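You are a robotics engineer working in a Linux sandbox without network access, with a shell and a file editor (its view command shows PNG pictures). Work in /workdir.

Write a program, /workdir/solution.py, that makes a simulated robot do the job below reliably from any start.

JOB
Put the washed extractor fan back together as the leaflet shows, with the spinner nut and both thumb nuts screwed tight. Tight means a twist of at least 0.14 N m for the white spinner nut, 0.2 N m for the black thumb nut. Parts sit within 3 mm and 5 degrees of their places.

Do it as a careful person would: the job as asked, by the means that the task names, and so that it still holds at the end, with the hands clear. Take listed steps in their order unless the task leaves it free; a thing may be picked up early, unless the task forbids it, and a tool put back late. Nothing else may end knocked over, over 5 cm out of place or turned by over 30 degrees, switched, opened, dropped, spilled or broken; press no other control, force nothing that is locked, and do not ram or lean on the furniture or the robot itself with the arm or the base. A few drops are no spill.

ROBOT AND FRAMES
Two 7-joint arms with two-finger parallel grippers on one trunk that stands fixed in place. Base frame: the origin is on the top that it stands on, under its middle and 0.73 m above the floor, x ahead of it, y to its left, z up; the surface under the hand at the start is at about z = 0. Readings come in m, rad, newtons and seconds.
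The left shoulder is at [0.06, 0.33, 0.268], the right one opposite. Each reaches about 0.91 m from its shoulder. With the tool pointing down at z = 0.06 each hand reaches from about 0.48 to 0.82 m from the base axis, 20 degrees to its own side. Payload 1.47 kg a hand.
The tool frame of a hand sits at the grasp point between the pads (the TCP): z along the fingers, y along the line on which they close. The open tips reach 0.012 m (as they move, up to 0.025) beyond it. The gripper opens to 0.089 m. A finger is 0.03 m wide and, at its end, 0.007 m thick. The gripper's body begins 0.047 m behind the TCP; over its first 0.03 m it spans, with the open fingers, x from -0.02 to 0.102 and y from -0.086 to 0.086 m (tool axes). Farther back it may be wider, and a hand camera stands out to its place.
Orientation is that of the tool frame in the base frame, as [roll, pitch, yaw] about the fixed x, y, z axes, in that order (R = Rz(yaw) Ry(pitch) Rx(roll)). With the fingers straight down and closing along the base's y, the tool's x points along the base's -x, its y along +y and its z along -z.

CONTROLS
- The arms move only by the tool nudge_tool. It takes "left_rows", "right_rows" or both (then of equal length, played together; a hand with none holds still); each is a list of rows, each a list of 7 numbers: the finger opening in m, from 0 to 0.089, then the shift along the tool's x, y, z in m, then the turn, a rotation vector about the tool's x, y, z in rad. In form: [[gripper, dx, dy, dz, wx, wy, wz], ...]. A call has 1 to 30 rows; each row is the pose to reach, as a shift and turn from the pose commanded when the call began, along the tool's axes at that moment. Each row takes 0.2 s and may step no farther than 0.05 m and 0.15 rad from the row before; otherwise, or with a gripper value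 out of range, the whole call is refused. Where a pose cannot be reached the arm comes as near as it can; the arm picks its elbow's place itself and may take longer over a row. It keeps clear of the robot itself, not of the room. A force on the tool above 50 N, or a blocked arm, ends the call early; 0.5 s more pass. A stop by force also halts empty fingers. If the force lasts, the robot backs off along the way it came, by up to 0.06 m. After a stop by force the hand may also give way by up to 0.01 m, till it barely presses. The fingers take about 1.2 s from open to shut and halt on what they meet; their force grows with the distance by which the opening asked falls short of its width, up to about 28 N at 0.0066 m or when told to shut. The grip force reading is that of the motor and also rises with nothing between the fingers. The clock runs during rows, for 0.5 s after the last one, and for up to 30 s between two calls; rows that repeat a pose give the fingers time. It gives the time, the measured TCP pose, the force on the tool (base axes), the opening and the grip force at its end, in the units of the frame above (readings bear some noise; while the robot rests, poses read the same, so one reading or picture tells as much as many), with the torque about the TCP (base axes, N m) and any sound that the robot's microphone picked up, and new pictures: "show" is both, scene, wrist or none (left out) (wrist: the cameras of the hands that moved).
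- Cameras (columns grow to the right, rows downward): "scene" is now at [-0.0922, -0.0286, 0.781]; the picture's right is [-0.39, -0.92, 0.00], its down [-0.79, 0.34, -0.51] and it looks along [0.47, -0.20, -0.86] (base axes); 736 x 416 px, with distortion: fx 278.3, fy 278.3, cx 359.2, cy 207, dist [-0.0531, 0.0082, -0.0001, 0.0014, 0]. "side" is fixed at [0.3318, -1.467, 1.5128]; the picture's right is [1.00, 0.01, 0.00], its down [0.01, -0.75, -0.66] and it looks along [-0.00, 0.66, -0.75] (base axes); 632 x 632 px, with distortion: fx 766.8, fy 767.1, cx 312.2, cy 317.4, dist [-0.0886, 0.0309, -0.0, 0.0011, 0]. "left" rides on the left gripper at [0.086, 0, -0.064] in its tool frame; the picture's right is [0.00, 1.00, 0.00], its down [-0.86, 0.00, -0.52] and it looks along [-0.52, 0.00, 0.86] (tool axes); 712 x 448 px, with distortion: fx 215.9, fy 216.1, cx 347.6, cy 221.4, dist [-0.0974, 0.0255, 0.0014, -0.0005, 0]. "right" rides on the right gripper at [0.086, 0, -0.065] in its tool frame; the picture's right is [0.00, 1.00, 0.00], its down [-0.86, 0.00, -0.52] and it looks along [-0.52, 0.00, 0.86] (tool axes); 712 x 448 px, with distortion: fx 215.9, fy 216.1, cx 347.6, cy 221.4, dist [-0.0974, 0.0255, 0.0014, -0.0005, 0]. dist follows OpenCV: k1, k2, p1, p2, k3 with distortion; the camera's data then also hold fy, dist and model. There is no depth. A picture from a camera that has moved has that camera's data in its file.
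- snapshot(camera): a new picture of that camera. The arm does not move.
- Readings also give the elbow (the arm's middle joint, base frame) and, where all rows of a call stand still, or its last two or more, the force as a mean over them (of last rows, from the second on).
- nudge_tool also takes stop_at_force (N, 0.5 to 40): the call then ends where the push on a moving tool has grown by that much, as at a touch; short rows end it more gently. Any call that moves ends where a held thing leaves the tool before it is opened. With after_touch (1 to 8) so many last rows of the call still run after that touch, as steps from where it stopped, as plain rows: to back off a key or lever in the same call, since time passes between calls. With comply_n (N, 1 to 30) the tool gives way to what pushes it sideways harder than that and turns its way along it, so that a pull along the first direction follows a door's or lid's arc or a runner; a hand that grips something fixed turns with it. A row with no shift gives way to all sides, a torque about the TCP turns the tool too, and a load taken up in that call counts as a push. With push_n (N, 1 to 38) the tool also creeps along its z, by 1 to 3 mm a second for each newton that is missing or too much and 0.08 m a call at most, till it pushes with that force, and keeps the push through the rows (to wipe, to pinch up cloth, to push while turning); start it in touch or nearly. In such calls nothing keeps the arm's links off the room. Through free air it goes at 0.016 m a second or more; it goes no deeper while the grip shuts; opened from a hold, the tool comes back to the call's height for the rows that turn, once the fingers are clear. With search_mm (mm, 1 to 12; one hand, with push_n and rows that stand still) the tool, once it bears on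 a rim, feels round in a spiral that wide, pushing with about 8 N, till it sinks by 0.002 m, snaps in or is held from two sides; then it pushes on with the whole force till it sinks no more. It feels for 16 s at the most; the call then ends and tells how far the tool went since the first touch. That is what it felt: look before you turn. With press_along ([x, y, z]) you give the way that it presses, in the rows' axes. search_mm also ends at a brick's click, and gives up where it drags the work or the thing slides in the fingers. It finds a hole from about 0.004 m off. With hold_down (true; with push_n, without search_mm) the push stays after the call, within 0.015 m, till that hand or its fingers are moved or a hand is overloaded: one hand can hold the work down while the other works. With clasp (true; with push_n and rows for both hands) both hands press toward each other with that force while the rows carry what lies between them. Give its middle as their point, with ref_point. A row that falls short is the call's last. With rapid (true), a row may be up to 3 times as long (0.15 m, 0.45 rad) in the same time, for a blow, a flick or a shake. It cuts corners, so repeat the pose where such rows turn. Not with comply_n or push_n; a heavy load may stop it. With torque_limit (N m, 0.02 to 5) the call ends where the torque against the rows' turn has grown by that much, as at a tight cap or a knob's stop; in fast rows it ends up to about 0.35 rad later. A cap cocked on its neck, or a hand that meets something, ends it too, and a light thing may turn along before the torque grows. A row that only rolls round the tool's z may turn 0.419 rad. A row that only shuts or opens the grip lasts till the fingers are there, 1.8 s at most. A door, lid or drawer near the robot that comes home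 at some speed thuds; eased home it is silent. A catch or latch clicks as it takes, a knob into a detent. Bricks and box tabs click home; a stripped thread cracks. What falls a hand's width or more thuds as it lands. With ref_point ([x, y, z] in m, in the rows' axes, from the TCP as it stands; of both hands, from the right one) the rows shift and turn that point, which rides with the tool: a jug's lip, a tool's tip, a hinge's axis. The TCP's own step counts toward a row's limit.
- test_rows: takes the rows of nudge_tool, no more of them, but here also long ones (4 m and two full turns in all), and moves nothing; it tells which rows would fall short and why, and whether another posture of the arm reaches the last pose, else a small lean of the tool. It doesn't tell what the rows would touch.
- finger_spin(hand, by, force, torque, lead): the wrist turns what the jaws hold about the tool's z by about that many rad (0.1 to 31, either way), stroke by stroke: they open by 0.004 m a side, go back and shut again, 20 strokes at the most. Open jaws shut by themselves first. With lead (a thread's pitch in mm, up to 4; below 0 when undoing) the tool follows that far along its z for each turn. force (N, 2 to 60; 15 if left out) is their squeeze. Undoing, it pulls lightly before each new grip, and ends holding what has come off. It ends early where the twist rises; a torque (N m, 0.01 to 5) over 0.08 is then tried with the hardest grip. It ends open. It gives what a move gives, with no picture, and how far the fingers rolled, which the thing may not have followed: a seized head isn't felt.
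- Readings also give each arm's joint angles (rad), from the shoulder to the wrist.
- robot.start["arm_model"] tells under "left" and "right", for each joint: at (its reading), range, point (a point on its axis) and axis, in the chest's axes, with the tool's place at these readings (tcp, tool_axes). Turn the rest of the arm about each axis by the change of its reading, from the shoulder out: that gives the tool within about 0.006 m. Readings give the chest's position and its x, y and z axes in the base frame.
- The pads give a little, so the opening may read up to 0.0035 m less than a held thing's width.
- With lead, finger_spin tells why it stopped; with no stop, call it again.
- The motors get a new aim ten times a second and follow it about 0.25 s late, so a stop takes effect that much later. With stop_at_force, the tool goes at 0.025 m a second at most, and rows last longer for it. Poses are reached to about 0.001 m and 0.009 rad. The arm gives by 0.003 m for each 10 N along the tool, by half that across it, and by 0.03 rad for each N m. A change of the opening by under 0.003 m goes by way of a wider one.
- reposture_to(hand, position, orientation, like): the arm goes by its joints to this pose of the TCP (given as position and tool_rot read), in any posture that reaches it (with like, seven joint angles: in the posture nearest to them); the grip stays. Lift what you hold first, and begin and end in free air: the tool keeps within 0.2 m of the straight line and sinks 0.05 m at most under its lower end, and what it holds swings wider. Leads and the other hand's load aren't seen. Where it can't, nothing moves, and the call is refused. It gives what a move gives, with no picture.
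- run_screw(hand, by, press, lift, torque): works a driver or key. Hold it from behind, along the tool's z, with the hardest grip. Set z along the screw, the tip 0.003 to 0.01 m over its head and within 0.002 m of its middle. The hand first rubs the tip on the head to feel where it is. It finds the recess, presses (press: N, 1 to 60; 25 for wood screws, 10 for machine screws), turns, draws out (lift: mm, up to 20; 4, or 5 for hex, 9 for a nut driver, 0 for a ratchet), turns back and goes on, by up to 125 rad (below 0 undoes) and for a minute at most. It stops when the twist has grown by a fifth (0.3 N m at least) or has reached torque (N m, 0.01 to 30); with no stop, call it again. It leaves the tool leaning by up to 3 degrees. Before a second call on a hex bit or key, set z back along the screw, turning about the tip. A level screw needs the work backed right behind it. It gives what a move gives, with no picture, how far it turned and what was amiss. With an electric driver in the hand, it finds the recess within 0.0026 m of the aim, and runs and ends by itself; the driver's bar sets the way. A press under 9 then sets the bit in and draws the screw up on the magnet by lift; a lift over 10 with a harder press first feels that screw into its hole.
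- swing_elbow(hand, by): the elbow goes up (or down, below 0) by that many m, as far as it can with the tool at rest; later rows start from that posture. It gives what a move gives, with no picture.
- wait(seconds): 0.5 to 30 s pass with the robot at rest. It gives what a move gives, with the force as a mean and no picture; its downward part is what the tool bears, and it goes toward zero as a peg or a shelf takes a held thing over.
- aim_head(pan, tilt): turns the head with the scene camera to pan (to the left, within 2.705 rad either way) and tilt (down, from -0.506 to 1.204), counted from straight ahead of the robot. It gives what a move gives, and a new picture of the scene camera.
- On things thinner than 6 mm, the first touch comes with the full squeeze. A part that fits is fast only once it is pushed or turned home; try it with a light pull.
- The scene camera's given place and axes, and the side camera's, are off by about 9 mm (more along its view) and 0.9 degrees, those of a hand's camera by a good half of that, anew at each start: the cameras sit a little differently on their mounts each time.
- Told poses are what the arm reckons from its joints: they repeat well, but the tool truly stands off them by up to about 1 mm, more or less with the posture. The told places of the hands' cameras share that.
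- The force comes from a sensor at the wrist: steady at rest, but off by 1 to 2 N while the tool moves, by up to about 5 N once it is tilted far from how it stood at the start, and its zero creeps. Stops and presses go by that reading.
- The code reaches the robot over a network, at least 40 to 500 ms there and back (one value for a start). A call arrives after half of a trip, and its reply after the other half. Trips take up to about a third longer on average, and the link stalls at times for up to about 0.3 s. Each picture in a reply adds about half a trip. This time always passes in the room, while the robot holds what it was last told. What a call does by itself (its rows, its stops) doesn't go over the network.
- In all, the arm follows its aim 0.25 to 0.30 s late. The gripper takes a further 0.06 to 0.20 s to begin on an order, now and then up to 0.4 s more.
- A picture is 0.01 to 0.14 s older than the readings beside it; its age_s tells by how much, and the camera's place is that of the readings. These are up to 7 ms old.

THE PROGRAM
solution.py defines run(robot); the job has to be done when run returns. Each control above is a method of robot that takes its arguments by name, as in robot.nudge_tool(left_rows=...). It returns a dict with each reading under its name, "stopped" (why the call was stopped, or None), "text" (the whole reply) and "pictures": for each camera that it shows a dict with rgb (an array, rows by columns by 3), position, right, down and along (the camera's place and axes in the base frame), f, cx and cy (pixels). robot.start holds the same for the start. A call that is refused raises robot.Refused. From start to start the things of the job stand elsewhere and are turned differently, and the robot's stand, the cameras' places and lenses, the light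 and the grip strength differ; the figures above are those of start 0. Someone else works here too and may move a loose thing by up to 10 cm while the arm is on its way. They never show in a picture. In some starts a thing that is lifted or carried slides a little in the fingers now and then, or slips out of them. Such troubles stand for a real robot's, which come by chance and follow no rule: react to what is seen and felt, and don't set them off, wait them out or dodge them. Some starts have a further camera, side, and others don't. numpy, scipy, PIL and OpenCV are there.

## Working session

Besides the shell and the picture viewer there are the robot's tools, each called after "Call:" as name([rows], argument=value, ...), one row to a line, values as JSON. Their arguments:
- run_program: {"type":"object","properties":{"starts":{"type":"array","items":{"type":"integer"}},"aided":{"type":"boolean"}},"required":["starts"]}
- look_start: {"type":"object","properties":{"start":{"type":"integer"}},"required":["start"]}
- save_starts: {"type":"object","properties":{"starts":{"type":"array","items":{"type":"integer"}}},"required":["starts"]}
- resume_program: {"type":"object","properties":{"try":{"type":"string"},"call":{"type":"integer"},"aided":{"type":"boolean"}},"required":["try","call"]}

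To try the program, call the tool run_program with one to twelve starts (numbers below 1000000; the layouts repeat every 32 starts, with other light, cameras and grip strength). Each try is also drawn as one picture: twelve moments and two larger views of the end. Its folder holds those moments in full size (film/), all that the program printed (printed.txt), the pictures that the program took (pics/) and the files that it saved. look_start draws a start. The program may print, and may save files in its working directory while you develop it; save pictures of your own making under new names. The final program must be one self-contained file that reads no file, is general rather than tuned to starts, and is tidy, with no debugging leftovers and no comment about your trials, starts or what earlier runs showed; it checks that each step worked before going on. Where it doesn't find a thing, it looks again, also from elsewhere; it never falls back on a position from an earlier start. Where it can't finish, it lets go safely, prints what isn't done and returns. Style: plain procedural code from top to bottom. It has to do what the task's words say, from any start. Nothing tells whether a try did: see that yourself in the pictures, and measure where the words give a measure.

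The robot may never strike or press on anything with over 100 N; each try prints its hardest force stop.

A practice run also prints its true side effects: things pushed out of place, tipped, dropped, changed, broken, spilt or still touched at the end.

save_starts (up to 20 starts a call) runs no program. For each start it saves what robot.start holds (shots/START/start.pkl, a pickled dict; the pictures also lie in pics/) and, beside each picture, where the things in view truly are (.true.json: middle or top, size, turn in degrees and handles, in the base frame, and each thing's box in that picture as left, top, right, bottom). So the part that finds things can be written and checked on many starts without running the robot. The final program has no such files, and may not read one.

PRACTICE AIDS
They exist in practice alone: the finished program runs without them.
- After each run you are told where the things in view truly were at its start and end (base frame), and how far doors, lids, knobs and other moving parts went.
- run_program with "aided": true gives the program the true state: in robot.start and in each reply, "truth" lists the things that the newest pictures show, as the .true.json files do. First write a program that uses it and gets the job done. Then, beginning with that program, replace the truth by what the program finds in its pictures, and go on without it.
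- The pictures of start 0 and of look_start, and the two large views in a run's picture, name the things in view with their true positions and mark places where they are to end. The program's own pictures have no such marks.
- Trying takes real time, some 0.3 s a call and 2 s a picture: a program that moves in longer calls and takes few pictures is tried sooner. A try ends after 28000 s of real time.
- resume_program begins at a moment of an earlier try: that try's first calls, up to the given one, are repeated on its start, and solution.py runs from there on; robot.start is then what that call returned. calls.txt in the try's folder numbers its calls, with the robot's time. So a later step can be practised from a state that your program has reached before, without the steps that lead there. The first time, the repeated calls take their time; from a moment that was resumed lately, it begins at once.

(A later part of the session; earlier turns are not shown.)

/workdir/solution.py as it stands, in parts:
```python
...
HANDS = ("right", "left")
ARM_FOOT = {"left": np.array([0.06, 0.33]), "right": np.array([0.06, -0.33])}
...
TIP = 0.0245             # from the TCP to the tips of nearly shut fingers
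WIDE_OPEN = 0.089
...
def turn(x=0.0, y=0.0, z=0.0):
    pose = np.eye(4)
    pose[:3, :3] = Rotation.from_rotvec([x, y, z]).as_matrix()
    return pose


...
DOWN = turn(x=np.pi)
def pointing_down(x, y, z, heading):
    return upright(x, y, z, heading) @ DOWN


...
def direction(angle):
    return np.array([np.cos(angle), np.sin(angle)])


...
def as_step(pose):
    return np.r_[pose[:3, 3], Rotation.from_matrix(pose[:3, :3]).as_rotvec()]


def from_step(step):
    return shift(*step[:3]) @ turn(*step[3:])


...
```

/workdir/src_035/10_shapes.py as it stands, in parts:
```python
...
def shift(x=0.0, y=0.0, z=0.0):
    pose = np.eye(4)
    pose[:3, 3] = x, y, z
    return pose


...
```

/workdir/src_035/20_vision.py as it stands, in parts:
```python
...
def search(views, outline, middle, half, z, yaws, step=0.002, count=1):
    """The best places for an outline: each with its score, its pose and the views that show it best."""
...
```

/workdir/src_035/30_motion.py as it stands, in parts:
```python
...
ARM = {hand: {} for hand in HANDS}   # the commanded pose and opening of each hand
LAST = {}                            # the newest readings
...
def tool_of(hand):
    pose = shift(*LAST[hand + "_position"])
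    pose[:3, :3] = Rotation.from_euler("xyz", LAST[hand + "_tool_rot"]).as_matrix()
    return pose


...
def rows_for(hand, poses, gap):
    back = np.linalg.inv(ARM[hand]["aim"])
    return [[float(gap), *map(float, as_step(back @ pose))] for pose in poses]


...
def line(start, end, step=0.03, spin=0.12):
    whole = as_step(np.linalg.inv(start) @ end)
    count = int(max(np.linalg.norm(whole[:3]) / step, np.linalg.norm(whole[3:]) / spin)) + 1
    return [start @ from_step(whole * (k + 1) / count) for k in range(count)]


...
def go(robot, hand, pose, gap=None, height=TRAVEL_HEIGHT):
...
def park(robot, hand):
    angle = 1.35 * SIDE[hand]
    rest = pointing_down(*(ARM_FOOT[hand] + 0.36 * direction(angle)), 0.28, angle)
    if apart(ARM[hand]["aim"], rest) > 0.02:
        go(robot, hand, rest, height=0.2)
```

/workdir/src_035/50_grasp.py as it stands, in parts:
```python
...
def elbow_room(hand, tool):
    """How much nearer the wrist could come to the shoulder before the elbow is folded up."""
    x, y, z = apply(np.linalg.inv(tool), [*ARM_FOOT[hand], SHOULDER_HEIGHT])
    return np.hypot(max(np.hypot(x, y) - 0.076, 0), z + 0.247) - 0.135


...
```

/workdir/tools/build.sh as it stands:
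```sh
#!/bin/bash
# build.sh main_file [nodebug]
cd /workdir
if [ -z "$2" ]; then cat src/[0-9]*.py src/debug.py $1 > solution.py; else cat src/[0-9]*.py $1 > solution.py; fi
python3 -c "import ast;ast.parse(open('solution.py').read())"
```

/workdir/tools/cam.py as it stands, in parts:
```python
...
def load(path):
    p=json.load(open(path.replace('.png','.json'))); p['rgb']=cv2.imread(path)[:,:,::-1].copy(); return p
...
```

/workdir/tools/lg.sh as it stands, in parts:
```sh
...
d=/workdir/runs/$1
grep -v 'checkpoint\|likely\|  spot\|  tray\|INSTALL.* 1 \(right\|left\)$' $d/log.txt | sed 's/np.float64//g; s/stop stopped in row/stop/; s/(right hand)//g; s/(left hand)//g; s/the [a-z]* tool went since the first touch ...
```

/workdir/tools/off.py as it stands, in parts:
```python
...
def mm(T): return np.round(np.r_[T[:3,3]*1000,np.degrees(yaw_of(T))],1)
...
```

```bash
cd /workdir
for s in 76 113; do echo == $s; grep -v checkpoint runs/035_start$s/log.txt | sed 's/np.float64//g' | head -14 | cut -c1-200; done; cat tools/t_plan.py; grep -A6 test_rows runs/035_start113/calls_full.txt | head -30 | cut -c1-600
```

```text
== 76
[0 c0 v-1] INSTALL collar 0 None
[49 c29 v12] frame right [ 329.2 -198.4    0.     0.2] [-0.   2.7  0.3 -0.5  0.4 -0.1]
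[49 c29 v12]   tray [ 307.1 -509.6    0.     0.1] 0.9
[49 c29 v12] likely collar [((1.17), [112.7, -247.5]), ((0.95), [367.3, -412.3]), ((0.86), [368.8, -489.6]), ((0.67), [347.1, -506.5])]
[59 c31 v13]   tray [307.2 -85.6   0.   -0.3] 0.46
[59 c31 v13]   spot collar 0.77 [ 115.4 -246.     2.    -1.7] 0.97 0.55 
[59 c31 v13]   spot collar 0.4 [ 215.1 -147.8    2.     1.5] 0.19 0.55 
[59 c31 v13]   spot collar 0.33 [ 215.6 -174.6    2.    -0. ] 0.2 0.55 
[59 c31 v13]   spot collar 0.32 [ 208.4 -268.8    2.     0.3] 0.17 0.55 
[59 c31 v13]   spot collar 0.32 [ 215.8 -220.     2.     0.2] 0.19 0.55 
[59 c31 v13]   spot collar 0.32 [ 215.1 -131.9    2.     0. ] 0.08 0.55 
[59 c31 v13]   spot collar 0.31 [ 180.6 -324.     2.    -2.1] 0.19 0.55 
[59 c40 v13] TROUBLE no hold is within reach [ 154.5 -105.7  174.8  -32.7] F[-0.4  0.   0.1] M[-0.01 -0.05  0.  ] gap 88.8 grip 0.0 stop None
[59 c40 v13] INSTALL collar 1 None
== 113
[0 c0 v-1] INSTALL collar 0 None
[42 c29 v12] frame right [ 328.6 -199.     0.     0.1] [-2.5 -1.9 -0.2  0.5  0.2  0. ]
[42 c29 v12]   tray [ 306.8 -510.2    0.     0.1] 0.95
[42 c29 v12] likely collar [((1.21), [142.9, -222.3]), ((0.95), [404.4, -653.0]), ((0.84), [371.3, -464.8]), ((0.6), [362.0, -469.9])]
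[51 c31 v13]   tray [304.  -85.7   0.   -1.4] 0.28
[51 c31 v13]   spot collar 0.77 [ 144.6 -222.3    2.    -3.4] 0.86 0.55 
[51 c31 v13]   spot collar 0.4 [ 198.  -325.7    2.    -0.5] 0.24 0.55 
[51 c31 v13]   spot collar 0.35 [ 205.7 -110.5    2.    -0.2] 0.14 0.55 
[51 c31 v13]   spot collar 0.35 [ 182.7 -326.     2.     0.1] 0.11 0.55 
[51 c31 v13]   spot collar 0.33 [  88.4 -264.1    2.    -0.2] 0.17 0.55 
[51 c31 v13]   spot collar 0.32 [ 175.4 -339.3    2.    -3.7] 0.28 0.55 
[51 c31 v13]   spot collar 0.32 [ 154.7 -215.7    2.     1.6] 0.28 0.55 
[51 c31 v13] TROUBLE no hold is within reach [ 173.5 -114.9  175.   -37.6] F[ 0.2 -0.1  0.1] M[0.01 0.03 0.01] gap 88.8 grip 0.0 stop None
[51 c31 v13] INSTALL collar 1 None
exec(open('/workdir/tools/off.py').read())
import re,time
def within_reach(*a): return True
def dbg(*a):
    if 'spot' not in a[0]: print('    ',*a)
run,name=sys.argv[1:3]
V=load_run(run); L=open(f'/workdir/runs/{run}/log.txt').read()
n=np.array(re.search(r'frame right \[([^\]]*)\]',L)[1].split(),float); FAN.pose=upright(*n[:3]/1000,np.radians(n[3]))
MOUNT['right']=V[14]['mount']; track_tray(V[:8])
done=[]
for m in re.finditer(r'v(\d+)\]\s+spot '+name+r' \S+ \[([^\]]*)\] (\S+)',L):
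    if float(m[3])<.6: continue
    n=np.array(m[2].split(),float); p=upright(*n[:3]/1000,np.radians(n[3])); v=V[int(m[1])]
    if any(apart(p,q)<.005 for q in done): continue
    done.append(p); track_tray([v]); t=time.time()
    try: plan_grasp(None,PARTS[name],p,v)
    except Trouble as e: print('   ',mm(p),e)
    print('     t',round(time.time()-t,1))
## 72 test_rows {'right_rows': '9 rows, last [ 0.05    0.0399  0.0205  0.134  -0.0003  0.0007 -0.3955]'} 
 every row is in reach
## 73 nudge_tool {'right_rows': '8 rows, last [ 0.05    0.0399  0.0205  0.096  -0.0003  0.0007 -0.3955]'} 
 time_s: 104.4
left_position: [0.1392, 0.682, 0.2802]
left_tool_rot: [3.138, 0.002, 1.347]
left_ft_force: [0.0, -0.2, -0.3]
--
## 91 test_rows {'right_rows': '11 rows, last [ 0.044   0.0428  0.0009  0.1426 -0.0002  0.0002 -0.675 ]'} 
 every row is in reach
## 92 nudge_tool {'right_rows': '10 rows, last [ 0.044   0.0428  0.0009  0.1046 -0.0002  0.0002 -0.675 ]'} 
 time_s: 136.5
left_position: [0.1392, 0.682, 0.2802]
left_tool_rot: [3.138, 0.002, 1.347]
left_ft_force: [0.0, 0.0, 0.0]
--
## 185 test_rows {'right_rows': '16 rows, last [ 0.01    0.0325 -0.0225  0.1366 -0.1309 -0.1704 -1.3053]'} 
 every row is in reach
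## 186 nudge_tool {'right_rows': '15 rows, last [ 0.01    0.0325 -0.0225  0.0986 -0.1309 -0.1704 -1.3053]'} 
 time_s: 314.0
left_position: [0.1392, 0.682, 0.2802]
left_tool_rot: [3.138, 0.002, 1.347]
left_ft_force: [-0.2, 0.1, 0.1]
--
## 226 test_rows {'left_rows': '11 rows, last [ 0.046   0.1051 -0.0715  0.1402  0.0013 -0.0005  0.7314]'} 
 every row is in reach
## 227 nudge_tool {'left_rows': '10 rows, last [ 0.046   0.1051 -0.0714  0.1022  0.0013 -0.0005  0.7314]'} 
 time_s: 380.9
left_position: [0.3078, 0.1509, 0.0729]
left_tool_rot: [-3.14, 0.002, -0.002]
```

```bash
cd /workdir && grep -A1 test_rows runs/035_start76/calls_full.txt | head -27 | cut -c1-700; echo; grep -n "spinner\|TROUBLE\|choice\|hover" runs/035_start116/log.txt | sed 's/np.float64//g' | sed -n 5,50p | cut -c1-220
```

```text
## 32 test_rows {'right_rows': '13 rows, last [ 0.036   0.0377  0.1368  0.1422 -0.7817 -0.2047 -2.5314]'} 
 right hand would fall short: row 13 (row 13: the arm would meet the robot's body; short by 0.059 m and 0.0 rad; no clear posture reaches the last pose from here)
## 33 test_rows {'right_rows': '13 rows, last [ 0.036   0.0412  0.1388  0.1422 -0.7817 -0.2047 -2.5314]'} 
 right hand would fall short: row 13 (row 13: the arm would meet the robot's body; short by 0.061 m and 0.0 rad; no clear posture reaches the last pose from here)
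## 34 test_rows {'right_rows': '24 rows, last [ 0.036   0.0386  0.1357  0.1422 -0.7056 -0.2878 -2.2847]'} 
 right hand would fall short: row 24 (row 24: the arm would meet the robot's body; short by 0.021 m and 0.0 rad; no clear posture reaches the last pose from here; it does with the tool turned by [-0.105, 0.419, -0.297] rad about the base axes)
## 35 test_rows {'right_rows': '13 rows, last [ 0.036   0.0447  0.1407  0.1422 -0.7817 -0.2047 -2.5314]'} 
 right hand would fall short: row 13 (row 13: the arm would meet the robot's body; short by 0.063 m and 0.0 rad; no clear posture reaches the last pose from here)
## 36 test_rows {'right_rows': '24 rows, last [ 0.036   0.039   0.1361  0.1422 -0.6183 -0.2524 -2.3052]'} 
 right hand would fall short: row 24 (row 24: the arm would meet the robot's body; short by 0.021 m and 0.0 rad; no clear posture reaches the last pose from here; it does with the tool turned by [-0.105, 0.436, -0.262] rad about the base axes)
## 37 test_rows {'right_rows': '24 rows, last [ 0.036   0.0415  0.1385  0.1422 -0.7056 -0.2878 -2.2847]'} 
 right hand would fall short: row 23, 24 (row 23: the arm would meet the robot's body; short by 0.006 m and 0.0 rad; no clear posture reaches the last pose from here; it does with the tool turned by [-0.105, 0.419, -0.297] rad about the base axes)
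## 38 test_rows {'right_rows': '24 rows, last [ 0.036   0.0419  0.1389  0.1422 -0.6183 -0.2524 -2.3052]'} 
 right hand would fall short: row 24 (row 24: the arm would meet the robot's body; short by 0.027 m and 0.0 rad; no clear posture reaches the last pose from here; it does with the tool turned by [-0.105, 0.436, -0.262] rad about the base axes)
## 39 test_rows {'right_rows': '24 rows, last [ 0.036   0.0443  0.1413  0.1422 -0.7056 -0.2878 -2.2847]'} 
 right hand would fall short: row 23, 24 (row 23: the arm would meet the robot's body; short by 0.008 m and 0.0 rad; no clear posture reaches the last pose from here)
## 40 test_rows {'right_rows': '24 rows, last [ 0.036   0.0448  0.1417  0.1422 -0.6183 -0.2524 -2.3052]'} 
 right hand would fall short: row 24 (row 24: the arm would meet the robot's body; short by 0.034 m and 0.0 rad; no clear posture reaches the last pose from here)
--
## 43 test_rows {'right_rows': '14 rows, last [ 0.036   0.0366  0.1367  0.1422 -0.7964 -0.1895 -2.5674]'} 
 right hand would fall short: row 14 (row 14: the arm would meet the robot's body; short by 0.06 m and 0.0 rad; no clear posture reaches the last pose from here)
## 44 test_rows {'right_rows': '14 rows, last [ 0.036   0.0402  0.1386  0.1422 -0.7964 -0.1895 -2.5674]'} 
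 right hand would fall short: row 14 (row 14: the arm would meet the robot's body; short by 0.063 m and 0.0 rad; no clear posture reaches the last pose from here)
## 45 test_rows {'right_rows': '13 rows, last [ 0.036   0.0374  0.1356  0.1422 -0.7201 -0.2742 -2.3211]'} 
 right hand would fall short: row 13 (row 13: the arm would meet the robot's body; short by 0.039 m and 0.0 rad; no clear posture reaches the last pose from here; it does with the tool turned by [-0.105, 0.419, -0.297] rad about the base axes)
## 46 test_rows {'right_rows': '24 rows, last [ 0.036   0.0379  0.136   0.1422 -0.6314 -0.2403 -2.3422]'} 
 right hand would fall short: row 24 (row 24: the arm would meet the robot's body; short by 0.025 m and 0.0 rad; no clear posture reaches the last pose from here; it does with the tool turned by [-0.122, 0.436, -0.262] rad about the base axes)

44:[117 c70 v20] INSTALL spinner nut 0 None
45:[117 c70 v20] likely spinner nut [((1.27), [143.8, -148.2]), ((0.8), [273.6, -150.9]), ((0.77), [-27.0, -326.2]), ((0.77), [249.3, -259.1])]
47:[122 c72 v21]   spot spinner nut 0.86 [ 144.5 -148.4    2.2   -0. ] 1.0 0.55 
48:[122 c72 v21]   spot spinner nut 0.39 [ 191.8 -153.    24.2    0. ] 0.28 0.55 
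49:[122 c72 v21]   spot spinner nut 0.31 [198.9 -70.4  -3.7  -0. ] 0.22 0.55 
50:[122 c72 v21]   spot spinner nut 0.3 [184.7 -75.5  10.9   0. ] 0.22 0.55 
51:[122 c73 v21]   choice 0.65 [ 144.5 -148.4    2.2  -15. ] [ -5.2   0.  -29.8   0.  -17.2  -0. ] 0 of 35
52:[125 c75 v22]   hover [ 144.1 -148.3    0.3  -15. ] 0.51 truth [([145, -147], [0, 20], 187.0, 0)]
55:[133 c80 v22] INSTALL spinner nut 1 right
56:[133 c81 v22]   choice 0.11 [128.6  89.1   0.   80.7] [ -5.3   0.  -30.   -0.  -17.2  -0. ] 0 of 1108
58:[147 c86 v22] INSTALL spinner nut 2 None
60:[151 c88 v23]   spot spinner nut 0.84 [129.5  88.3   1.2  -0. ] 1.0 0.55 
61:[151 c88 v23]   spot spinner nut 0.49 [192.4  22.9  26.5   0. ] 0.31 0.55 
62:[151 c88 v23]   spot spinner nut 0.45 [212.2 155.6  -9.5   0. ] 0.31 0.55 
63:[151 c88 v23]   spot spinner nut 0.4 [205.2  19.8   8.6   0. ] 0.22 0.55 
64:[151 c88 v23]   spot spinner nut 0.39 [26.9 16.4 -3.6  0. ] 0.34 0.55 
65:[151 c88 v23]   spot spinner nut 0.39 [193.1 -20.7  21.6   0. ] 0.18 0.55 
66:[151 c88 v23]   spot spinner nut 0.36 [236.5 158.7 -13.1   0. ] 0.25 0.55 
67:[151 c88 v23]   spot spinner nut 0.36 [193.4   2.7  14.2  -0. ] 0.19 0.55 
68:[151 c89 v23]   choice 0.11 [129.5  88.3   1.2  90. ] [  0.    0.  -28.5   0.    0.    0. ] 0 of 320
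69:[157 c91 v24]   hover [128.7  88.5  -3.2  90. ] 0.12 truth [([154, 58], [0, 20], -76.0, 0)]
70:[157 c91 v24] TROUBLE the spinner nut is no longer where it was [130.   88.5  67.1  89.7] F[ 0.2 -0.2  0.8] M[0.04 0.03 0.01] gap 43.7 grip 0.1 stop None
71:[157 c91 v24] INSTALL spinner nut 3 None
73:[161 c93 v25]   spot spinner nut 0.5 [174.7  27.8   0.7   0. ] 0.66 0.55 
74:[161 c93 v25]   spot spinner nut 0.48 [193.8  21.9  16.4  -0. ] 0.25 0.55 
75:[161 c93 v25]   spot spinner nut 0.45 [211.1  14.9 -20.2  -0. ] 0.19 0.55 
76:[161 c93 v25]   spot spinner nut 0.45 [212.2 155.2  -9.3   0.1] 0.34 0.55 
77:[161 c93 v25]   spot spinner nut 0.38 [193.1 -19.9  22.2  -0. ] 0.19 0.55 
78:[161 c93 v25]   spot spinner nut 0.36 [24.9 17.6 -3.8 -0. ] 0.34 0.55 
79:[161 c93 v25]   spot spinner nut 0.35 [193.3  10.2  17.4  -0. ] 0.28 0.55 
80:[161 c93 v25]   spot spinner nut 0.35 [237.  159.8 -18.    0. ] 0.28 0.55 
81:[161 c93 v25] TROUBLE no hold is within reach [ 88.   95.2 174.6  -9.4] F[0.4 0.  0.8] M[0.   0.08 0.01] gap 88.8 grip 0.0 stop None
82:[161 c93 v25] INSTALL spinner nut 4 None
84:[164 c95 v26]   spot spinner nut 0.51 [198.5  21.4  44.2   0. ] 0.31 0.55 
85:[164 c95 v26]   spot spinner nut 0.5 [197.4 -34.7   3.5   0. ] 0.22 0.55 
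87:[166 c97 v27]   spot spinner nut 0.49 [193.8  20.8  12.6   0. ] 0.28 0.55 
88:[166 c97 v27]   spot spinner nut 0.49 [175.1  28.   -0.3  -0. ] 0.62 0.55 
89:[166 c97 v27]   spot spinner nut 0.46 [210.4  15.3 -17.2   0.6] 0.22 0.55 
90:[166 c97 v27]   spot spinner nut 0.44 [213.1 156.9 -12.8   0. ] 0.31 0.55 
91:[166 c97 v27]   spot spinner nut 0.37 [193.4 -23.3  17.6  -0. ] 0.21 0.55 
92:[166 c97 v27]   spot spinner nut 0.36 [237.5 160.5 -18.1   0. ] 0.25 0.55 
93:[166 c97 v27]   spot spinner nut 0.35 [193.  107.8  16.4   0. ] 0.16 0.55 
94:[166 c97 v27]   spot spinner nut 0.35 [193.4   8.9  13.2  -0. ] 0.22 0.55 
95:[166 c97 v27] TROUBLE no hold is within reach [ 89.8  94.8 174.9  -9.5] F[0.3 0.  0.4] M[-0.01  0.05  0.01] gap 88.8 grip 0.0 stop None
96:[166 c97 v27] INSTALL spinner nut 5 None
98:[170 c99 v28]   spot spinner nut 0.54 [197.2  23.3  36.9   0. ] 0.34 0.55 
```

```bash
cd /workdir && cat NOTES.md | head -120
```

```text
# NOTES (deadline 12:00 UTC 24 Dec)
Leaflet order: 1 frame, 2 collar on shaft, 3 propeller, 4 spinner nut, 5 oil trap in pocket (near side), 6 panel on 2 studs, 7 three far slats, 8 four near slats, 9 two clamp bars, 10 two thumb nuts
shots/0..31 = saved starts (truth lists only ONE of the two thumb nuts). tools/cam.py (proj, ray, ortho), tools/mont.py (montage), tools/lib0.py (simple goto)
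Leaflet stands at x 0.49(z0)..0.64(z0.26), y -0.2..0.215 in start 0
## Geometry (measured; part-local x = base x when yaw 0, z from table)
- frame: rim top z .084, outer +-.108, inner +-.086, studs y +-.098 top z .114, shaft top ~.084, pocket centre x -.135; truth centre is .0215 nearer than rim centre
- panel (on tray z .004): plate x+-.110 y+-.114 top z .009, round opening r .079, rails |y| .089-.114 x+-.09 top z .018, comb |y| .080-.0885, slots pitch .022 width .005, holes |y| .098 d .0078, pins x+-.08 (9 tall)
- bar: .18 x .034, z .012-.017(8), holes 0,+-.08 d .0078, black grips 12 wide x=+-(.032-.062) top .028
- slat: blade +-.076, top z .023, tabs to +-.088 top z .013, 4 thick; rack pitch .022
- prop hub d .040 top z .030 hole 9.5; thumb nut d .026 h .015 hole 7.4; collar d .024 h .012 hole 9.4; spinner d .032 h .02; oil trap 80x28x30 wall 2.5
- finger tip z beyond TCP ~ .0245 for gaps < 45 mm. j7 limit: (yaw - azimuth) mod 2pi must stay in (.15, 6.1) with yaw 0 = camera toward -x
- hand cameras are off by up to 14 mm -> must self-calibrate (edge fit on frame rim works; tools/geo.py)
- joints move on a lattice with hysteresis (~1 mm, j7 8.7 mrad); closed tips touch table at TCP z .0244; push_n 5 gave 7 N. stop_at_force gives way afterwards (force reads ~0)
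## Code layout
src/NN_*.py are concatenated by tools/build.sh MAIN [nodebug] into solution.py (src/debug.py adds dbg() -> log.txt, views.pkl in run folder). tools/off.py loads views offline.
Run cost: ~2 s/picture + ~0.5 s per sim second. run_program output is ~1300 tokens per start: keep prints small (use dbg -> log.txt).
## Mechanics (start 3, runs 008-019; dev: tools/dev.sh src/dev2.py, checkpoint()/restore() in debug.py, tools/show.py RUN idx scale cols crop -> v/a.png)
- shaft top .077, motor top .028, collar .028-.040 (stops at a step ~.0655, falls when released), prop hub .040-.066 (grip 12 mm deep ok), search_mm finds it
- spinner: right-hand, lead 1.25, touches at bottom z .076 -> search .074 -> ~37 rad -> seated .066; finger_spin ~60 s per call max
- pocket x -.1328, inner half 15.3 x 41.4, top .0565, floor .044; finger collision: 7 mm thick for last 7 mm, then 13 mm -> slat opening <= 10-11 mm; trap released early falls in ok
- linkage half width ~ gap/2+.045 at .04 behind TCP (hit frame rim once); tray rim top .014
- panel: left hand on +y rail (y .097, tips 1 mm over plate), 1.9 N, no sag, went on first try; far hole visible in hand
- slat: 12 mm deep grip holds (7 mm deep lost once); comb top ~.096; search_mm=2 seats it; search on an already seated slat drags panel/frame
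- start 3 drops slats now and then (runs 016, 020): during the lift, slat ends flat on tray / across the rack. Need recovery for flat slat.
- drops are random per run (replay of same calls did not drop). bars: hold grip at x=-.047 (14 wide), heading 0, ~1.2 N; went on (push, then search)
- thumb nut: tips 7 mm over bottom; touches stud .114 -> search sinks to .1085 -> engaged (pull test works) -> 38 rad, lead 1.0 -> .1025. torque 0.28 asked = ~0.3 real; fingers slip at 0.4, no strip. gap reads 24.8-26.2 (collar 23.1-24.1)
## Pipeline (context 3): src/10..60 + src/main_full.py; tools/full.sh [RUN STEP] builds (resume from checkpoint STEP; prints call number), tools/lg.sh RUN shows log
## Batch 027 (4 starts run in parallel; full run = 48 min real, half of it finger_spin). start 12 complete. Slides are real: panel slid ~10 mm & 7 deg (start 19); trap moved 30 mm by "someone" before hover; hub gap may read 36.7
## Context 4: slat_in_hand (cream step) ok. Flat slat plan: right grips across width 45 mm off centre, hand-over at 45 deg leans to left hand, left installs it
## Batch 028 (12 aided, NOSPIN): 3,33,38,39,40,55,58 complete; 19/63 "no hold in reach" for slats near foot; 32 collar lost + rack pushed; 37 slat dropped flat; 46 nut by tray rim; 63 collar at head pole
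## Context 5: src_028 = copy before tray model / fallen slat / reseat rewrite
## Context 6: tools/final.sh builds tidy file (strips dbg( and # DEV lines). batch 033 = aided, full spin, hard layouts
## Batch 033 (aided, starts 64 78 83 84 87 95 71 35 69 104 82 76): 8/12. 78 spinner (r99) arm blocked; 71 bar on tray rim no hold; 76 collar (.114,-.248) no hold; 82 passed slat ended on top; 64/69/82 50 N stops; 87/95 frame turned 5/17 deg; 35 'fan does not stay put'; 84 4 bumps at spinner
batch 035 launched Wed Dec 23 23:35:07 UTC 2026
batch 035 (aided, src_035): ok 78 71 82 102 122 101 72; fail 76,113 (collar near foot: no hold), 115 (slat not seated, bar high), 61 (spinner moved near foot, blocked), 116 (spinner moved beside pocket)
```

```bash
cd /workdir && grep -n "choice\|TROUBLE\|hover\|shut\|set down\|repost\|out of reach" runs/035_start78/log.txt | sed 's/np.float64//g' | sed -n 7,30p | sed 's/the right hand was stopped on its way//; s/the commanded pose is now the measured one//' | cut -c1-210; echo; grep -n "choice\|TROUBLE\|hover\|shut\|set down\|repost\|out of reach" runs/035_start61/log.txt | sed 's/np.float64//g' | sed -n 7,22p | sed 's/the right hand was stopped on its way//; s/the commanded pose is now the measured one//'| cut -c1-210; grep -h "choice" runs/027_start12/log.txt | head -3; ls runs | head -70 | tr '\n' ' '
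```

```text
49:[125 c69 v21]   choice 1.05 [ 132.4 -395.8   -2.9  -30. ] [  0.8   0.  -30.7   0.  -30.1  -0. ] 0 of 18
50:[131 c70 v21] TROUBLE  (stopped in row 19 (right hand): the arm was blocked (arm near the robot's body); ) [ 153.2 -407.4  104.2  -29.9] F[-0.2 -1.  -0.6] M[ 0.14  0.   -0.07] gap 44.0 grip 0.1 stop stopped 
60:[135 c78 v22]   choice 1.66 [ 133.  -396.3   -2.3  -45. ] [ -3.2   0.  -30.7   0.  -30.1  -0. ] 5 of 19
61:[141 c79 v22] TROUBLE  (stopped in row 17 (right hand): the arm was blocked (arm near the robot's body); ) [ 143.  -406.7   92.3  -45. ] F[-0.1 -0.8 -0.8] M[ 0.11  0.   -0.05] gap 44.0 grip 0.1 stop stopped 
71:[145 c99 v23]   choice 1.97 [ 134.9 -399.4    2.9  -30. ] [  5.4   0.  -30.7   0.  -34.4  -0. ] 17 of 37
72:[153 c100 v23] TROUBLE  (stopped in row 19 (right hand): the arm was blocked (arm near the robot's body); ) [ 143.1 -404.7   84.6  -29.6] F[ 0.1 -0.5 -0.6] M[ 0.06  0.06 -0.03] gap 43.7 grip 0.2 stop stopped
83:[158 c109 v24]   choice 2.61 [ 132.7 -395.7   -2.4  -60. ] [ -3.2   0.  -30.7   0.  -30.1  -0. ] 6 of 18
84:[163 c110 v24] TROUBLE  (stopped in row 15 (right hand): the arm was blocked (arm near the robot's body); ) [ 142.1 -410.7   96.6  -59.7] F[ 0.4 -1.  -0.6] M[ 0.12  0.06 -0.01] gap 43.7 grip 0.1 stop stopped
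93:[167 c120 v25]   choice 3.02 [ 133.  -396.5   -1.6  -30. ] [  4.1   0.  -30.6   0.  -25.8  -0. ] 7 of 19
94:[173 c121 v25] TROUBLE  (stopped in row 19 (right hand): the arm was blocked (arm near the robot's body); ) [ 151.7 -407.8  103.1  -29.8] F[-0.2 -1.   0.3] M[ 0.11 -0.06 -0.07] gap 44.0 grip 0.1 stop stopped
103:[177 c131 v26]   choice 3.68 [ 133.3 -397.2   -0.4  -45. ] [  0.1   0.  -30.6   0.  -25.8  -0. ] 7 of 18
104:[184 c133 v27]   hover [ 133.7 -396.5   -0.1  -45. ] 0.58 truth [([134, -396], [0, 20], -55.0, 0)]
105:[188 c136 v27]   shut [ 133.7 -396.9   30.3  -44.6] F[-0.4 -0.6 -0.4] M[ 0.1  -0.02 -0.03] gap 31.1 grip 28.1 stop None
108:[190 c139 v27]   choice 0.11 [ 103.4 -565.9    0.  -148.3] [  0.    0.  -30.3  -0.  -25.8  -0. ] 0 of 756
109:[202 c142 v27]   set down [ 102.8 -566.2   -0.1 -148.3] [ 102.9 -566.    30.2 -148.2] F[-0.1  0.   0.2] M[ 0.   -0.04  0.  ] gap 31.1 grip 27.9 stop stopped in row 7 (right hand): the force on the tool chan
119:[208 c148 v28]   choice 0.12 [ 104.  -567.     0.9 -180. ] [  0.    0.  -28.5   0.    0.    0. ] 0 of 602
120:[212 c150 v29]   hover [ 104.3 -566.8   -0.9 -180. ] 0.65 truth [([104, -566], [0, 20], 201.0, 0)]
121:[216 c153 v29]   shut [ 104.2 -566.3   28.8  179.9] F[ 0.  -0.4  0.8] M[ 0.01 -0.02  0.01] gap 31.6 grip 28.1 stop None
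184:[393 c247 v32]   choice 0.16 [ 404.8 -626.1    2.9  -89.3] [ 19.9 -12.7 -40.    0.  -11.5  -0. ] 1 of 6
185:[397 c249 v33]   hover [ 405.1 -625.7    4.2  -89.8] 0.54 truth [([405, -625], [4, 34], 0.0, 0)]
186:[402 c252 v33]   shut [ 418.  -645.6   43.9  -89.7] F[ 0.2 -0.3 -0.3] M[0.04 0.03 0.04] gap 2.8 grip 25.1 stop None
206:[466 c289 v46]   choice 0.81 [303.4  60.    4.7  -1.1] [  0.  -97.  -30.5   0.    0.    0. ] 0 of 3
207:[470 c291 v47]   hover [302.8  60.    4.3  -1.2] 0.67 truth [([303, 59], [4, 27], -1.0, 0)]
208:[475 c294 v47]   shut [305.1 157.   33.9  -1.1] F[-1.4  0.4  2.1] M[-0.4   0.06 -0.13] gap 33.9 grip 28.2 stop None

50:[124 c73 v21]   choice 0.75 [ 129.4 -465.9   -0.5   15. ] [  4.8   0.  -30.7   0.  -30.1  -0. ] 0 of 108
51:[132 c76 v22]   hover [ 129.4 -465.3   -1.9   15. ] 0.02 truth [([74, -417], [0, 20], 129.0, 0)]
52:[132 c76 v22] TROUBLE the spinner nut is no longer where it was [ 134.6 -464.1   69.    15.1] F[0.3 0.2 0.5] M[-0.02  0.01  0.  ] gap 43.9 grip 0.0 stop None
61:[139 c79 v23] TROUBLE no hold is within reach [ 206.2 -525.7  175.9 -152.8] F[-0.3  0.1  0.2] M[-0.03 -0.05  0.  ] gap 88.8 grip 0.0 stop None
67:[141 c82 v24]   choice 1.42 [  61.4 -403.2   -5.9  -90.1] [  4.8   0.  -30.7   0.  -30.1  -0. ] 0 of 1
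68:[146 c83 v24] TROUBLE  (stopped in row 17 (right hand): the arm was blocked (arm near the robot's body); ) [  60.8 -447.4  100.5  -89.9] F[-0.1 -1.   1. ] M[ 0.02 -0.02  0.  ] gap 43.9 grip 0.0 stop stopped 
78:[150 c101 v25]   choice 1.88 [  60.3 -407.4    0.4  -90. ] [  5.4   0.  -30.7   0.  -34.4  -0. ] 15 of 23
79:[158 c102 v25] TROUBLE  (stopped in row 17 (right hand): the arm was blocked (arm near the robot's body); ) [  60.2 -450.   107.6  -89.9] F[ 0.3 -0.3  0.8] M[-0.05  0.04  0.02] gap 43.7 grip 0.0 stop stopped
88:[162 c105 v26]   choice 3.0 [  61.1 -403.9   -4.2  -90.1] [  4.8   0.  -30.7   0.  -30.1  -0. ] 0 of 1
89:[167 c106 v26] TROUBLE  (stopped in row 17 (right hand): the arm was blocked (arm near the robot's body); ) [  61.  -443.2   98.1  -89.9] F[-0.7 -0.4  0.6] M[-0.05 -0.1  -0.03] gap 44.4 grip 0.1 stop stopped
97:[170 c109 v27]   choice 3.98 [  61.3 -403.4   -5.2  -90. ] [  4.8   0.  -30.7   0.  -30.1  -0. ] 0 of 1
98:[176 c110 v27] TROUBLE  (stopped in row 17 (right hand): the arm was blocked (arm near the robot's body); ) [  61.1 -440.4   93.   -89.9] F[ 0.2 -0.9  0.4] M[0.05 0.02 0.03] gap 43.9 grip 0.1 stop stopped in
105:[180 c112 v28] TROUBLE no hold is within reach [ 105.5 -570.1  175.8 -179.3] F[-0.2  0.3  0.2] M[-0.07 -0.03  0.  ] gap 88.8 grip 0.1 stop None
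112:[181 c115 v29]   choice 4.93 [  61.3 -403.5   -4.9  -90.2] [  4.8   0.  -30.7   0.  -30.1  -0. ] 0 of 1
113:[186 c116 v29] TROUBLE  (stopped in row 17 (right hand): the arm was blocked (arm near the robot's body); ) [  60.6 -451.5  106.3  -90. ] F[ 0.1 -0.8  0.6] M[0.03 0.01 0.02] gap 43.7 grip 0.1 stop stopped i
121:[190 c121 v30]   choice 5.53 [  60.5 -404.9   -2.3  -90.1] [  4.8   0.  -30.7   0.  -30.1  -0. ] 2 of 3
[55 c34 v13]   choice 0.66 [ 114.  -247.3    2.   105.5] [ 17.3   0.  -30.7   0.  -30.1  -0. ] of 7
[81 c46 v16]   choice 0.69 [ 112.2 -253.8    2.    89.4] [ 12.3   0.  -30.7   0.  -30.1  -0. ] of 4
[94 c55 v17]   choice 0.05 [ 82.8 -89.    0.   84.6] [ 12.5   0.  -31.5  -0.  -30.1  -0. ] of 1344
003_start0 004_start0 005_start0 006_start0 007_start0 007_start19 008_start3 009_start3 010_start3 011_start3 012_start3 013_start3 014_start3 015_start3 016_start3 017_start3 018_start3 019_start3 020_start3 021_start3 022_start3 023_start3 024_start12 024_start14 024_start19 024_start26 025_start4 026_start4 027_start1 027_start12 027_start19 027_start3 028_start19 028_start3 028_start32 028_start33 028_start37 028_start38 028_start39 028_start40 028_start46 028_start55 028_start58 028_start63 029_start33 030_start33 031_start33 032_start33 033_start104 033_start35 033_start64 033_start69 033_start71 033_start76 033_start78 033_start82 033_start83 033_start84 033_start87 033_start95 034_start95 035_start101 035_start102 035_start113 035_start115 035_start116 035_start122 035_start61 035_start71 035_start72 
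```

```bash
cd /workdir && python3 - <<'EOF'
import pickle,numpy as np
np.set_printoptions(suppress=True,precision=4,linewidth=160)
s=pickle.load(open('shots/12/start.pkl','rb'))
m=s['arm_model']['right']
print(m.keys() if isinstance(m,dict) else type(m))
for k,v in m.items():
    if isinstance(v,list) and isinstance(v[0],dict):
        for j in v: print(j)
    else: print(k,v)
EOF
grep -B1 -A16 "blocked" runs/035_start78/calls_full.txt | grep -v "^left\|^chest\|^head" | head -8; grep -B22 "was blocked" runs/035_start78/calls_full.txt | grep "^##\|right_pos\|right_tool\|right_j\|right_el" | head -30
```

```text
dict_keys(['at', 'range', 'point', 'axis', 'slides', 'tcp', 'tool_axes'])
at [-1.52367, -0.26564, -0.02321, 2.06525, -0.00524, 1.34111, 1.59698]
range [[-3.05433, 3.05433], [-2.02458, 2.05949], [-3.05433, 3.05433], [-0.05236, 3.15905], [-3.05433, 3.05433], [-1.65806, 3.10669], [-3.05433, 3.05433]]
point [[0.06, -0.33, 0.0], [0.06, -0.33, 0.0], [0.0564, -0.2532, 0.2828], [0.0575, -0.3038, 0.2965], [0.0663, -0.6549, 0.2943], [0.0663, -0.6549, 0.2943], [0.0683, -0.7309, 0.1973]]
axis [[0.0, 0.0, 1.0], [0.9989, 0.0472, 0.0], [-0.0124, 0.2622, 0.9649], [0.9997, 0.0248, 0.0061], [0.0255, -0.9736, -0.227], [0.9997, 0.026, 0.001], [0.001, -0.0008, -1.0]]
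slides [False, False, False, False, False, False, False]
tcp [0.0685, -0.731, 0.0475]
tool_axes [[-1.0, 0.0003, -0.001], [0.0003, 1.0, -0.0008], [0.001, -0.0008, -1.0]]
stops so far: 1
stopped in row 19 (right hand): the arm was blocked (arm near the robot's body); the commanded pose is now the measured one
## 71 nudge_tool {'right_rows': '18 rows, last [ 0.089   0.0703 -0.0098 -0.1241  0.4748  0.3872  1.7375]'} 
 time_s: 135.0
right_position: [0.2658, -0.4612, 0.1759]
right_tool_rot: [-3.14, -0.002, -2.313]
right_ft_force: [-0.2, -0.4, -0.5]
right_moment: [0.04, -0.04, 0.0]
right_position: [0.1532, -0.4074, 0.1042]
right_tool_rot: [-3.138, 0.536, -0.522]
right_joint angles: [-0.642, -0.579, 0.031, 2.934, -0.031, 1.321, -0.082]
right_elbow: [-0.032, -0.2589, 0.542]
right_position: [0.143, -0.4067, 0.0923]
right_tool_rot: [3.139, 0.536, -0.785]
right_joint angles: [-0.737, -0.578, -0.031, 2.972, -0.005, 1.283, 0.03]
right_elbow: [-0.027, -0.253, 0.5419]
right_position: [0.1431, -0.4047, 0.0846]
right_tool_rot: [-3.14, 0.609, -0.517]
right_joint angles: [-0.625, -0.452, 0.007, 2.937, -0.058, 1.264, -0.07]
right_elbow: [-0.005, -0.2819, 0.5551]
right_position: [0.1421, -0.4107, 0.0966]
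right_tool_rot: [-3.138, 0.53, -1.042]
right_joint angles: [-0.785, -0.606, -0.143, 2.971, 0.003, 1.295, 0.159]
right_elbow: [-0.0329, -0.2479, 0.5391]
right_position: [0.1517, -0.4078, 0.1031]
right_tool_rot: [-3.14, 0.457, -0.52]
right_joint angles: [-0.583, -0.698, -0.045, 2.99, -0.07, 1.306, -0.056]
right_elbow: [-0.065, -0.25, 0.5259]
```

```bash
cd /workdir && cat > tools/t_joints.py <<'EOF'
exec(open('/workdir/tools/off.py').read())
import re
R=[]
for f in sorted(glob.glob('runs/03[35]_start*/calls_full.txt')+glob.glob('runs/02[78]_start*/calls_full.txt')):
    for b in open(f).read().split('## ')[1:]:
        if 'right_rows' not in b.split('\n')[0] or 'nudge' not in b.split('\n')[0]: continue
        g=lambda k: np.array(eval(re.search(k+r': (\[.*\])',b)[1]))
        q=g('right_joint angles')
        if q[3]>2.8 or 'blocked' in b or 'body' in b:
            T=shift(*g('right_position')); T[:3,:3]=Rotation.from_euler('xyz',g('right_tool_rot')).as_matrix()
            R.append((q[3],f.split('/')[1],b.split()[0],q,mm(T),round(elbow_room('right',T)*1000,1),'BLOCK' if 'blocked' in b else 'short' if 'short' in b else ''))
R.sort(key=lambda r:-r[0]); seen=set()
for r in R:
    k=(r[1],round(r[0],2),r[-1])
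    if k in seen: continue
    seen.add(k); print(r[1],r[2],np.round(r[3],2),*r[4:])
EOF
python3 tools/t_joints.py | head -70
```

```text
033_start95 230 [ 0.02 -0.84 -0.57  3.16 -0.58  0.82  1.61] [ 245.  -390.3   63.5  -89.7] -9.6 
033_start64 133 [ 1.25 -1.06 -0.57  3.16 -0.57  1.02 -0.33] [ 176.4 -182.4   88.    90.9] -9.3 
033_start78 161 [ 0.62 -1.11  0.26  3.16  0.28  1.08 -0.96] [ 184.3 -200.   105.6   89.8] -3.7 
033_start84 294 [ 0.12 -0.63 -0.78  3.16 -0.8   0.61  1.73] [ 246.5 -392.    31.6  -90.2] -15.3 
028_start3 115 [ 1.13 -0.95 -0.43  3.16 -0.43  0.92 -0.44] [ 184.6 -183.7   84.3   90.2] -5.3 
028_start32 36 [-1.16 -0.76  0.18  3.16  0.26  0.88  0.36] [ 156.6 -467.9   59.8  -89.9] -2.8 
028_start32 37 [-1.29 -0.75  0.41  3.16  0.47  0.88  0.23] [ 156.8 -466.1   52.7  -89.9] -6.3 short
028_start38 73 [-1.35 -0.46  0.24  3.16  0.25  0.44  1.78] [ 132.5 -524.7   28.3  179.9] -2.5 
033_start78 162 [ 0.52 -1.13  0.42  3.16  0.44  1.1  -1.06] [ 183.8 -199.5  102.1   89.9] -5.9 short
033_start78 173 [ 0.47 -1.15  0.47  3.16  0.46  1.14 -1.1 ] [ 183.4 -208.1  100.8   89.9] -6.4 BLOCK
033_start84 83 [ 0.92 -0.77  0.42  3.16  0.43  0.75  1.17] [ 138.1 -146.3   63.8  -15. ] -5.6 short
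027_start12 186 [ 0.84 -0.89  0.09  3.16  0.07  0.87 -0.74] [ 182.6 -180.2   85.8   91.2] -0.7 
033_start82 106 [ 0.67 -0.92  0.32  3.16  0.34  0.9  -0.92] [ 183.9 -181.7   84.    90. ] -3.2 
028_start37 37 [-0.66 -0.69 -0.82  3.16 -0.59  0.83  0.76] [ 133.2 -460.6   29.7  -90.1] -8.1 
028_start58 36 [ 1.65 -0.6  -0.55  3.16 -0.53  0.81  0.07] [ 110.3 -190.5   28.8   89.9] -6.3 
028_start38 111 [ 0.61 -0.95  0.41  3.15  0.42  0.94 -0.97] [ 182.8 -182.3   86.4   90. ] -2.7 short
028_start38 112 [ 0.61 -0.95  0.41  3.15  0.42  0.94 -0.97] [ 182.8 -182.1   86.4   90. ] -2.7 
028_start46 399 [-0.42 -1.   -1.15  3.15 -1.15  1.    2.47] [ 147.  -494.4   38.2 -165.1] -23.6 
033_start35 117 [ 0.7  -0.9   0.28  3.15  0.28  0.89 -0.86] [ 183.9 -180.6   84.8   89.7] -0.1 
033_start84 99 [ 0.91 -0.79  0.41  3.15  0.42  0.78  1.17] [ 137.9 -146.6   67.8  -15.1] -3.1 
035_start116 360 [-0.4  -0.56 -0.5   3.15  0.    0.76  0.78] [ 201.4 -394.    34.1  -90.4] 1.0 
033_start76 167 [ 0.87 -0.98  0.02  3.15  0.    0.96 -0.81] [ 183.6 -183.9   99.3   96.5] 1.8 
033_start78 170 [ 0.48 -1.15  0.43  3.15  0.42  1.16 -1.09] [ 183.8 -207.8  105.7   89.8] -2.9 
028_start32 54 [-1.03 -0.8   0.26  3.15  0.16  0.93 -0.48] [ 159.1 -462.5   68.3  -27.6] 1.8 
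033_start64 130 [ 0.82 -1.03  0.1   3.15  0.12  1.01 -0.78] [ 176.6 -182.5  105.7   90.6] 1.7 
033_start87 81 [ 1.28 -0.43 -0.15  3.15 -0.16  0.42 -0.01] [ 138.9 -132.9   28.2   74.8] 0.9 
035_start115 293 [ 0.11 -0.45  0.13  3.15  0.13  0.44  1.69] [ 269.1 -290.2   31.9  -90.4] 2.5 
028_start19 179 [ 0.84 -0.8  -1.07  3.14 -1.07  0.8   2.41] [ 247.1 -289.7   31.4  -89.8] -18.7 
028_start33 36 [ 0.16 -0.56  0.45  3.14  0.52  0.78  0.15] [ 192.5 -243.9   29.3   -2.4] -2.7 
028_start38 72 [-1.23 -0.66  0.03  3.14  0.03  0.66  1.91] [ 132.1 -524.9   60.9  179.9] 3.5 
028_start46 460 [-0.51 -1.09 -0.96  3.14 -0.97  1.09  2.37] [ 142.6 -497.6   63.1 -164.8] -16.5 
033_start87 192 [-0.02 -0.44 -0.04  3.14 -0.04  0.44  1.56] [ 273.7 -338.9   31.8  -90. ] 3.2 
033_start95 212 [-0.41 -0.55 -0.48  3.14  0.02  0.77  0.76] [ 201.4 -394.3   34.8  -90.1] 3.1 
035_start115 295 [ 0.11 -0.52  0.13  3.14  0.13  0.52  1.69] [ 268.5 -290.1   41.4  -90.1] 2.6 
035_start116 358 [-0.43 -0.63 -0.47  3.14 -0.01  0.84  0.81] [ 201.8 -393.8   46.2  -90.4] 3.0 
033_start83 169 [ 0.01 -0.46  0.31  3.14  0.31  0.46  1.58] [ 268.6 -288.8   31.6  -89.8] 1.8 
033_start69 127 [ 0.66 -0.97  0.32  3.14  0.32  0.96 -0.91] [ 182.8 -182.8   95.    89.9] 1.4 
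028_start3 114 [ 0.68 -1.01  0.26  3.14  0.27  1.   -0.9 ] [ 184.2 -184.   102.6   90.4] 2.9 
033_start84 230 [-0.41 -0.61 -0.5   3.14 -0.03  0.83  0.79] [ 202.  -395.8   44.8  -89.7] 4.2 
035_start78 135 [-0.68 -0.49 -0.12  3.14 -0.06  0.94  0.06] [ 133.7 -396.9   30.3  -45.2] 4.6 
028_start32 65 [-1.37 -0.77  0.46  3.14  0.51  0.92  0.22] [ 155.7 -472.    60.6  -93.2] 0.3 
028_start37 36 [-1.1  -0.71 -0.11  3.14  0.01  0.93  0.38] [ 133.6 -467.5   61.1  -90.1] 6.7 
033_start76 165 [ 0.84 -0.98  0.02  3.14  0.03  0.98 -0.75] [ 184.8 -184.2  104.6   91.4] 6.4 
033_start82 105 [ 0.75 -0.99  0.16  3.14  0.17  0.98 -0.82] [ 183.7 -182.3  103.9   90. ] 5.6 
035_start72 267 [ 0.06 -0.44 -0.18  3.14 -0.19  0.44  1.64] [ 275.2 -340.7   31.6  -90.1] 5.2 
033_start76 163 [ 0.84 -0.98  0.02  3.13  0.03  0.99 -0.75] [ 184.3 -184.6  104.3   91.3] 6.9 
033_start82 454 [-1.19 -0.55 -0.61  3.13 -0.41  0.66  0.74] [  69.1 -509.6   31.4 -119.9] 3.0 
035_start116 300 [-0.31 -0.49  0.04  3.13  0.05  0.5   1.26] [ 268.3 -389.9   41.5  -90.3] 7.2 
035_start72 269 [ 0.07 -0.5  -0.19  3.13 -0.18  0.51  1.63] [ 274.8 -340.8   41.2  -90.1] 6.0 
027_start12 184 [ 0.82 -0.92  0.08  3.13  0.06  0.94 -0.74] [ 184.2 -184.1   96.    90. ] 6.5 
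028_start55 107 [ 0.86 -0.46  0.52  3.13  0.49  0.47  1.67] [ 140.8 -134.1   28.6  -45. ] 2.2 
033_start84 274 [-0.25 -0.52 -0.5   3.13 -0.01  0.66  0.91] [ 225.  -395.    33.6  -90. ] 7.1 
028_start46 131 [ 0.65 -1.    0.3   3.13  0.3   1.01 -0.91] [ 183.7 -183.5  103.8   89.6] 5.5 
033_start78 168 [ 0.48 -1.17  0.42  3.13  0.43  1.18 -1.09] [ 183.3 -200.4  115.6   89.9] 2.6 
033_start87 79 [ 1.29 -0.63 -0.15  3.13 -0.15  0.64 -0.02] [ 138.7 -133.    59.8   74.8] 7.6 
028_start19 181 [ 0.8  -1.06 -0.89  3.13 -0.89  1.07  2.36] [ 246.5 -289.7   71.3  -89.9] -9.3 
028_start32 47 [-0.95 -0.56  0.48  3.13 -0.04  0.78 -0.8 ] [ 159.1 -460.8   42.    15. ] 8.0 
033_start83 186 [ 0.83 -1.04 -0.95  3.13 -0.94  1.06  2.37] [ 247.2 -289.8   64.2  -89.5] -10.8 
035_start101 42 [-1.3  -0.4  -0.23  3.13 -0.22  0.41 -0.02] [  86.3 -545.9   27.4  -73.9] 7.2 
028_start58 130 [ 0.71 -0.98  0.24  3.13  0.24  0.99 -0.87] [ 183.6 -180.3  104.6   90.2] 7.3 
035_start115 290 [ 0.11 -0.65  0.12  3.13  0.12  0.66  1.69] [ 269.1 -290.8   63.6  -90.4] 8.4 
035_start122 222 [ 0.55 -1.02  0.45  3.13  0.42  1.04 -1.  ] [ 183.5 -189.5   98.7   90.2] 4.4 
035_start78 138 [-0.68 -0.56 -0.12  3.13 -0.06  1.03  0.06] [ 135.  -398.2   44.1  -44.7] 8.8 short
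028_start46 66 [-0.53 -0.49  0.19  3.12  0.18  0.51 -0.09] [ 259.6 -416.4   41.9  -24.6] 8.0 
033_start84 252 [-0.24 -0.49 -0.08  3.12 -0.08  0.51  1.33] [ 269.  -391.7   42.3  -89.9] 9.2 
035_start122 223 [ 0.55 -1.02  0.44  3.12  0.42  1.05 -1.01] [ 182.6 -189.8   99.3   90.8] 5.0 
027_start12 83 [-0.34 -0.49 -0.09  3.12 -0.09  0.51  0.96] [ 262.1 -415.4   42.7  -75. ] 9.7 
028_start37 117 [ 0.67 -0.99  0.28  3.12  0.29  1.   -0.9 ] [ 184.3 -180.7  104.6   89.7] 7.7 
033_start64 127 [ 0.81 -1.04  0.11  3.12  0.11  1.06 -0.76] [ 176.8 -184.2  114.9   90.1] 9.6 
033_start83 166 [ 0.   -0.66  0.29  3.12  0.28  0.68  1.59] [ 269.  -289.2   63.7  -89.9] 8.2 Traceback (most recent call last):
  File "/workdir/tools/t_joints.py", line 16, in <module>
    seen.add(k); print(r[1],r[2],np.round(r[3],2),*r[4:])
                 ~~~~~^^^^^^^^^^^^^^^^^^^^^^^^^^^^^^^^^^^
BrokenPipeError: [Errno 32] Broken pipe
```

```bash
cd /workdir && cat > src/main_probe.py <<'EOF'

def run(robot):
    import json
    LAST.update(robot.start)
    for hand in HANDS:
        ARM[hand].update(aim=tool_of(hand), gap=WIDE_OPEN)
    rng = np.random.default_rng(int(abs(sum(robot.start["left_position"])) * 1e5))
    park(robot, "left")
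    out = open("probe.jsonl", "w")
    for az0 in (-0.8, 0.9):
        go(robot, "right", pointing_down(*(ARM_FOOT["right"] + 0.3 * direction(az0)), 0.2, az0))
        for n in range(130):
            az = az0 + rng.uniform(-0.7, 0.4)
            psi = rng.choice([rng.uniform(-0.8, 0.8), rng.uniform(-2.6, 2.6)])
            way = rng.uniform(-0.6, 0.6)
            lean = rng.uniform(0.3, 0.9)
            z = rng.choice([0.01, 0.01, 0.025, 0.045, 0.07])
            gap = rng.choice([0.0, 0.0, 0.036, 0.044])
            R = turn(z=az + way) @ turn(y=lean) @ turn(z=psi - way) @ DOWN
            at = lambda r, z=z: shift(*(ARM_FOOT["right"] + r * direction(az)), z) @ R @ shift(z=-TIP)
            rs = np.linspace(0.135, 0.06, 26)
            first = line(ARM["right"]["aim"], at(0.25, 0.1), 9, 9)
            whole = as_step(np.linalg.inv(ARM["right"]["aim"]) @ at(0.25, 0.1))
            poses = [ARM["right"]["aim"] @ from_step(whole * 0.5), at(0.25, 0.1), at(0.2), at(0.16)] + [at(r) for r in rs]
            try:
                reply = robot.test_rows(right_rows=rows_for("right", poses, gap))
            except robot.Refused as e:
                print("refused", e); continue
            print(json.dumps(dict(az=az, psi=psi, way=way, lean=lean, z=z, gap=gap, text=reply["text"] if isinstance(reply, dict) else reply, keys=list(reply)[:3])), file=out, flush=True)
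EOF
tools/build.sh src/main_probe.py nodebug; sed -i 's/^\(\s*\)dbg(.*/\1pass/; /# DEV$/d' solution.py; python3 -c "import ast;ast.parse(open('solution.py').read())"; grep -n "would fall short" src/30_motion.py
```

```text
138:    return f"{hand} hand would fall short" not in reply
```

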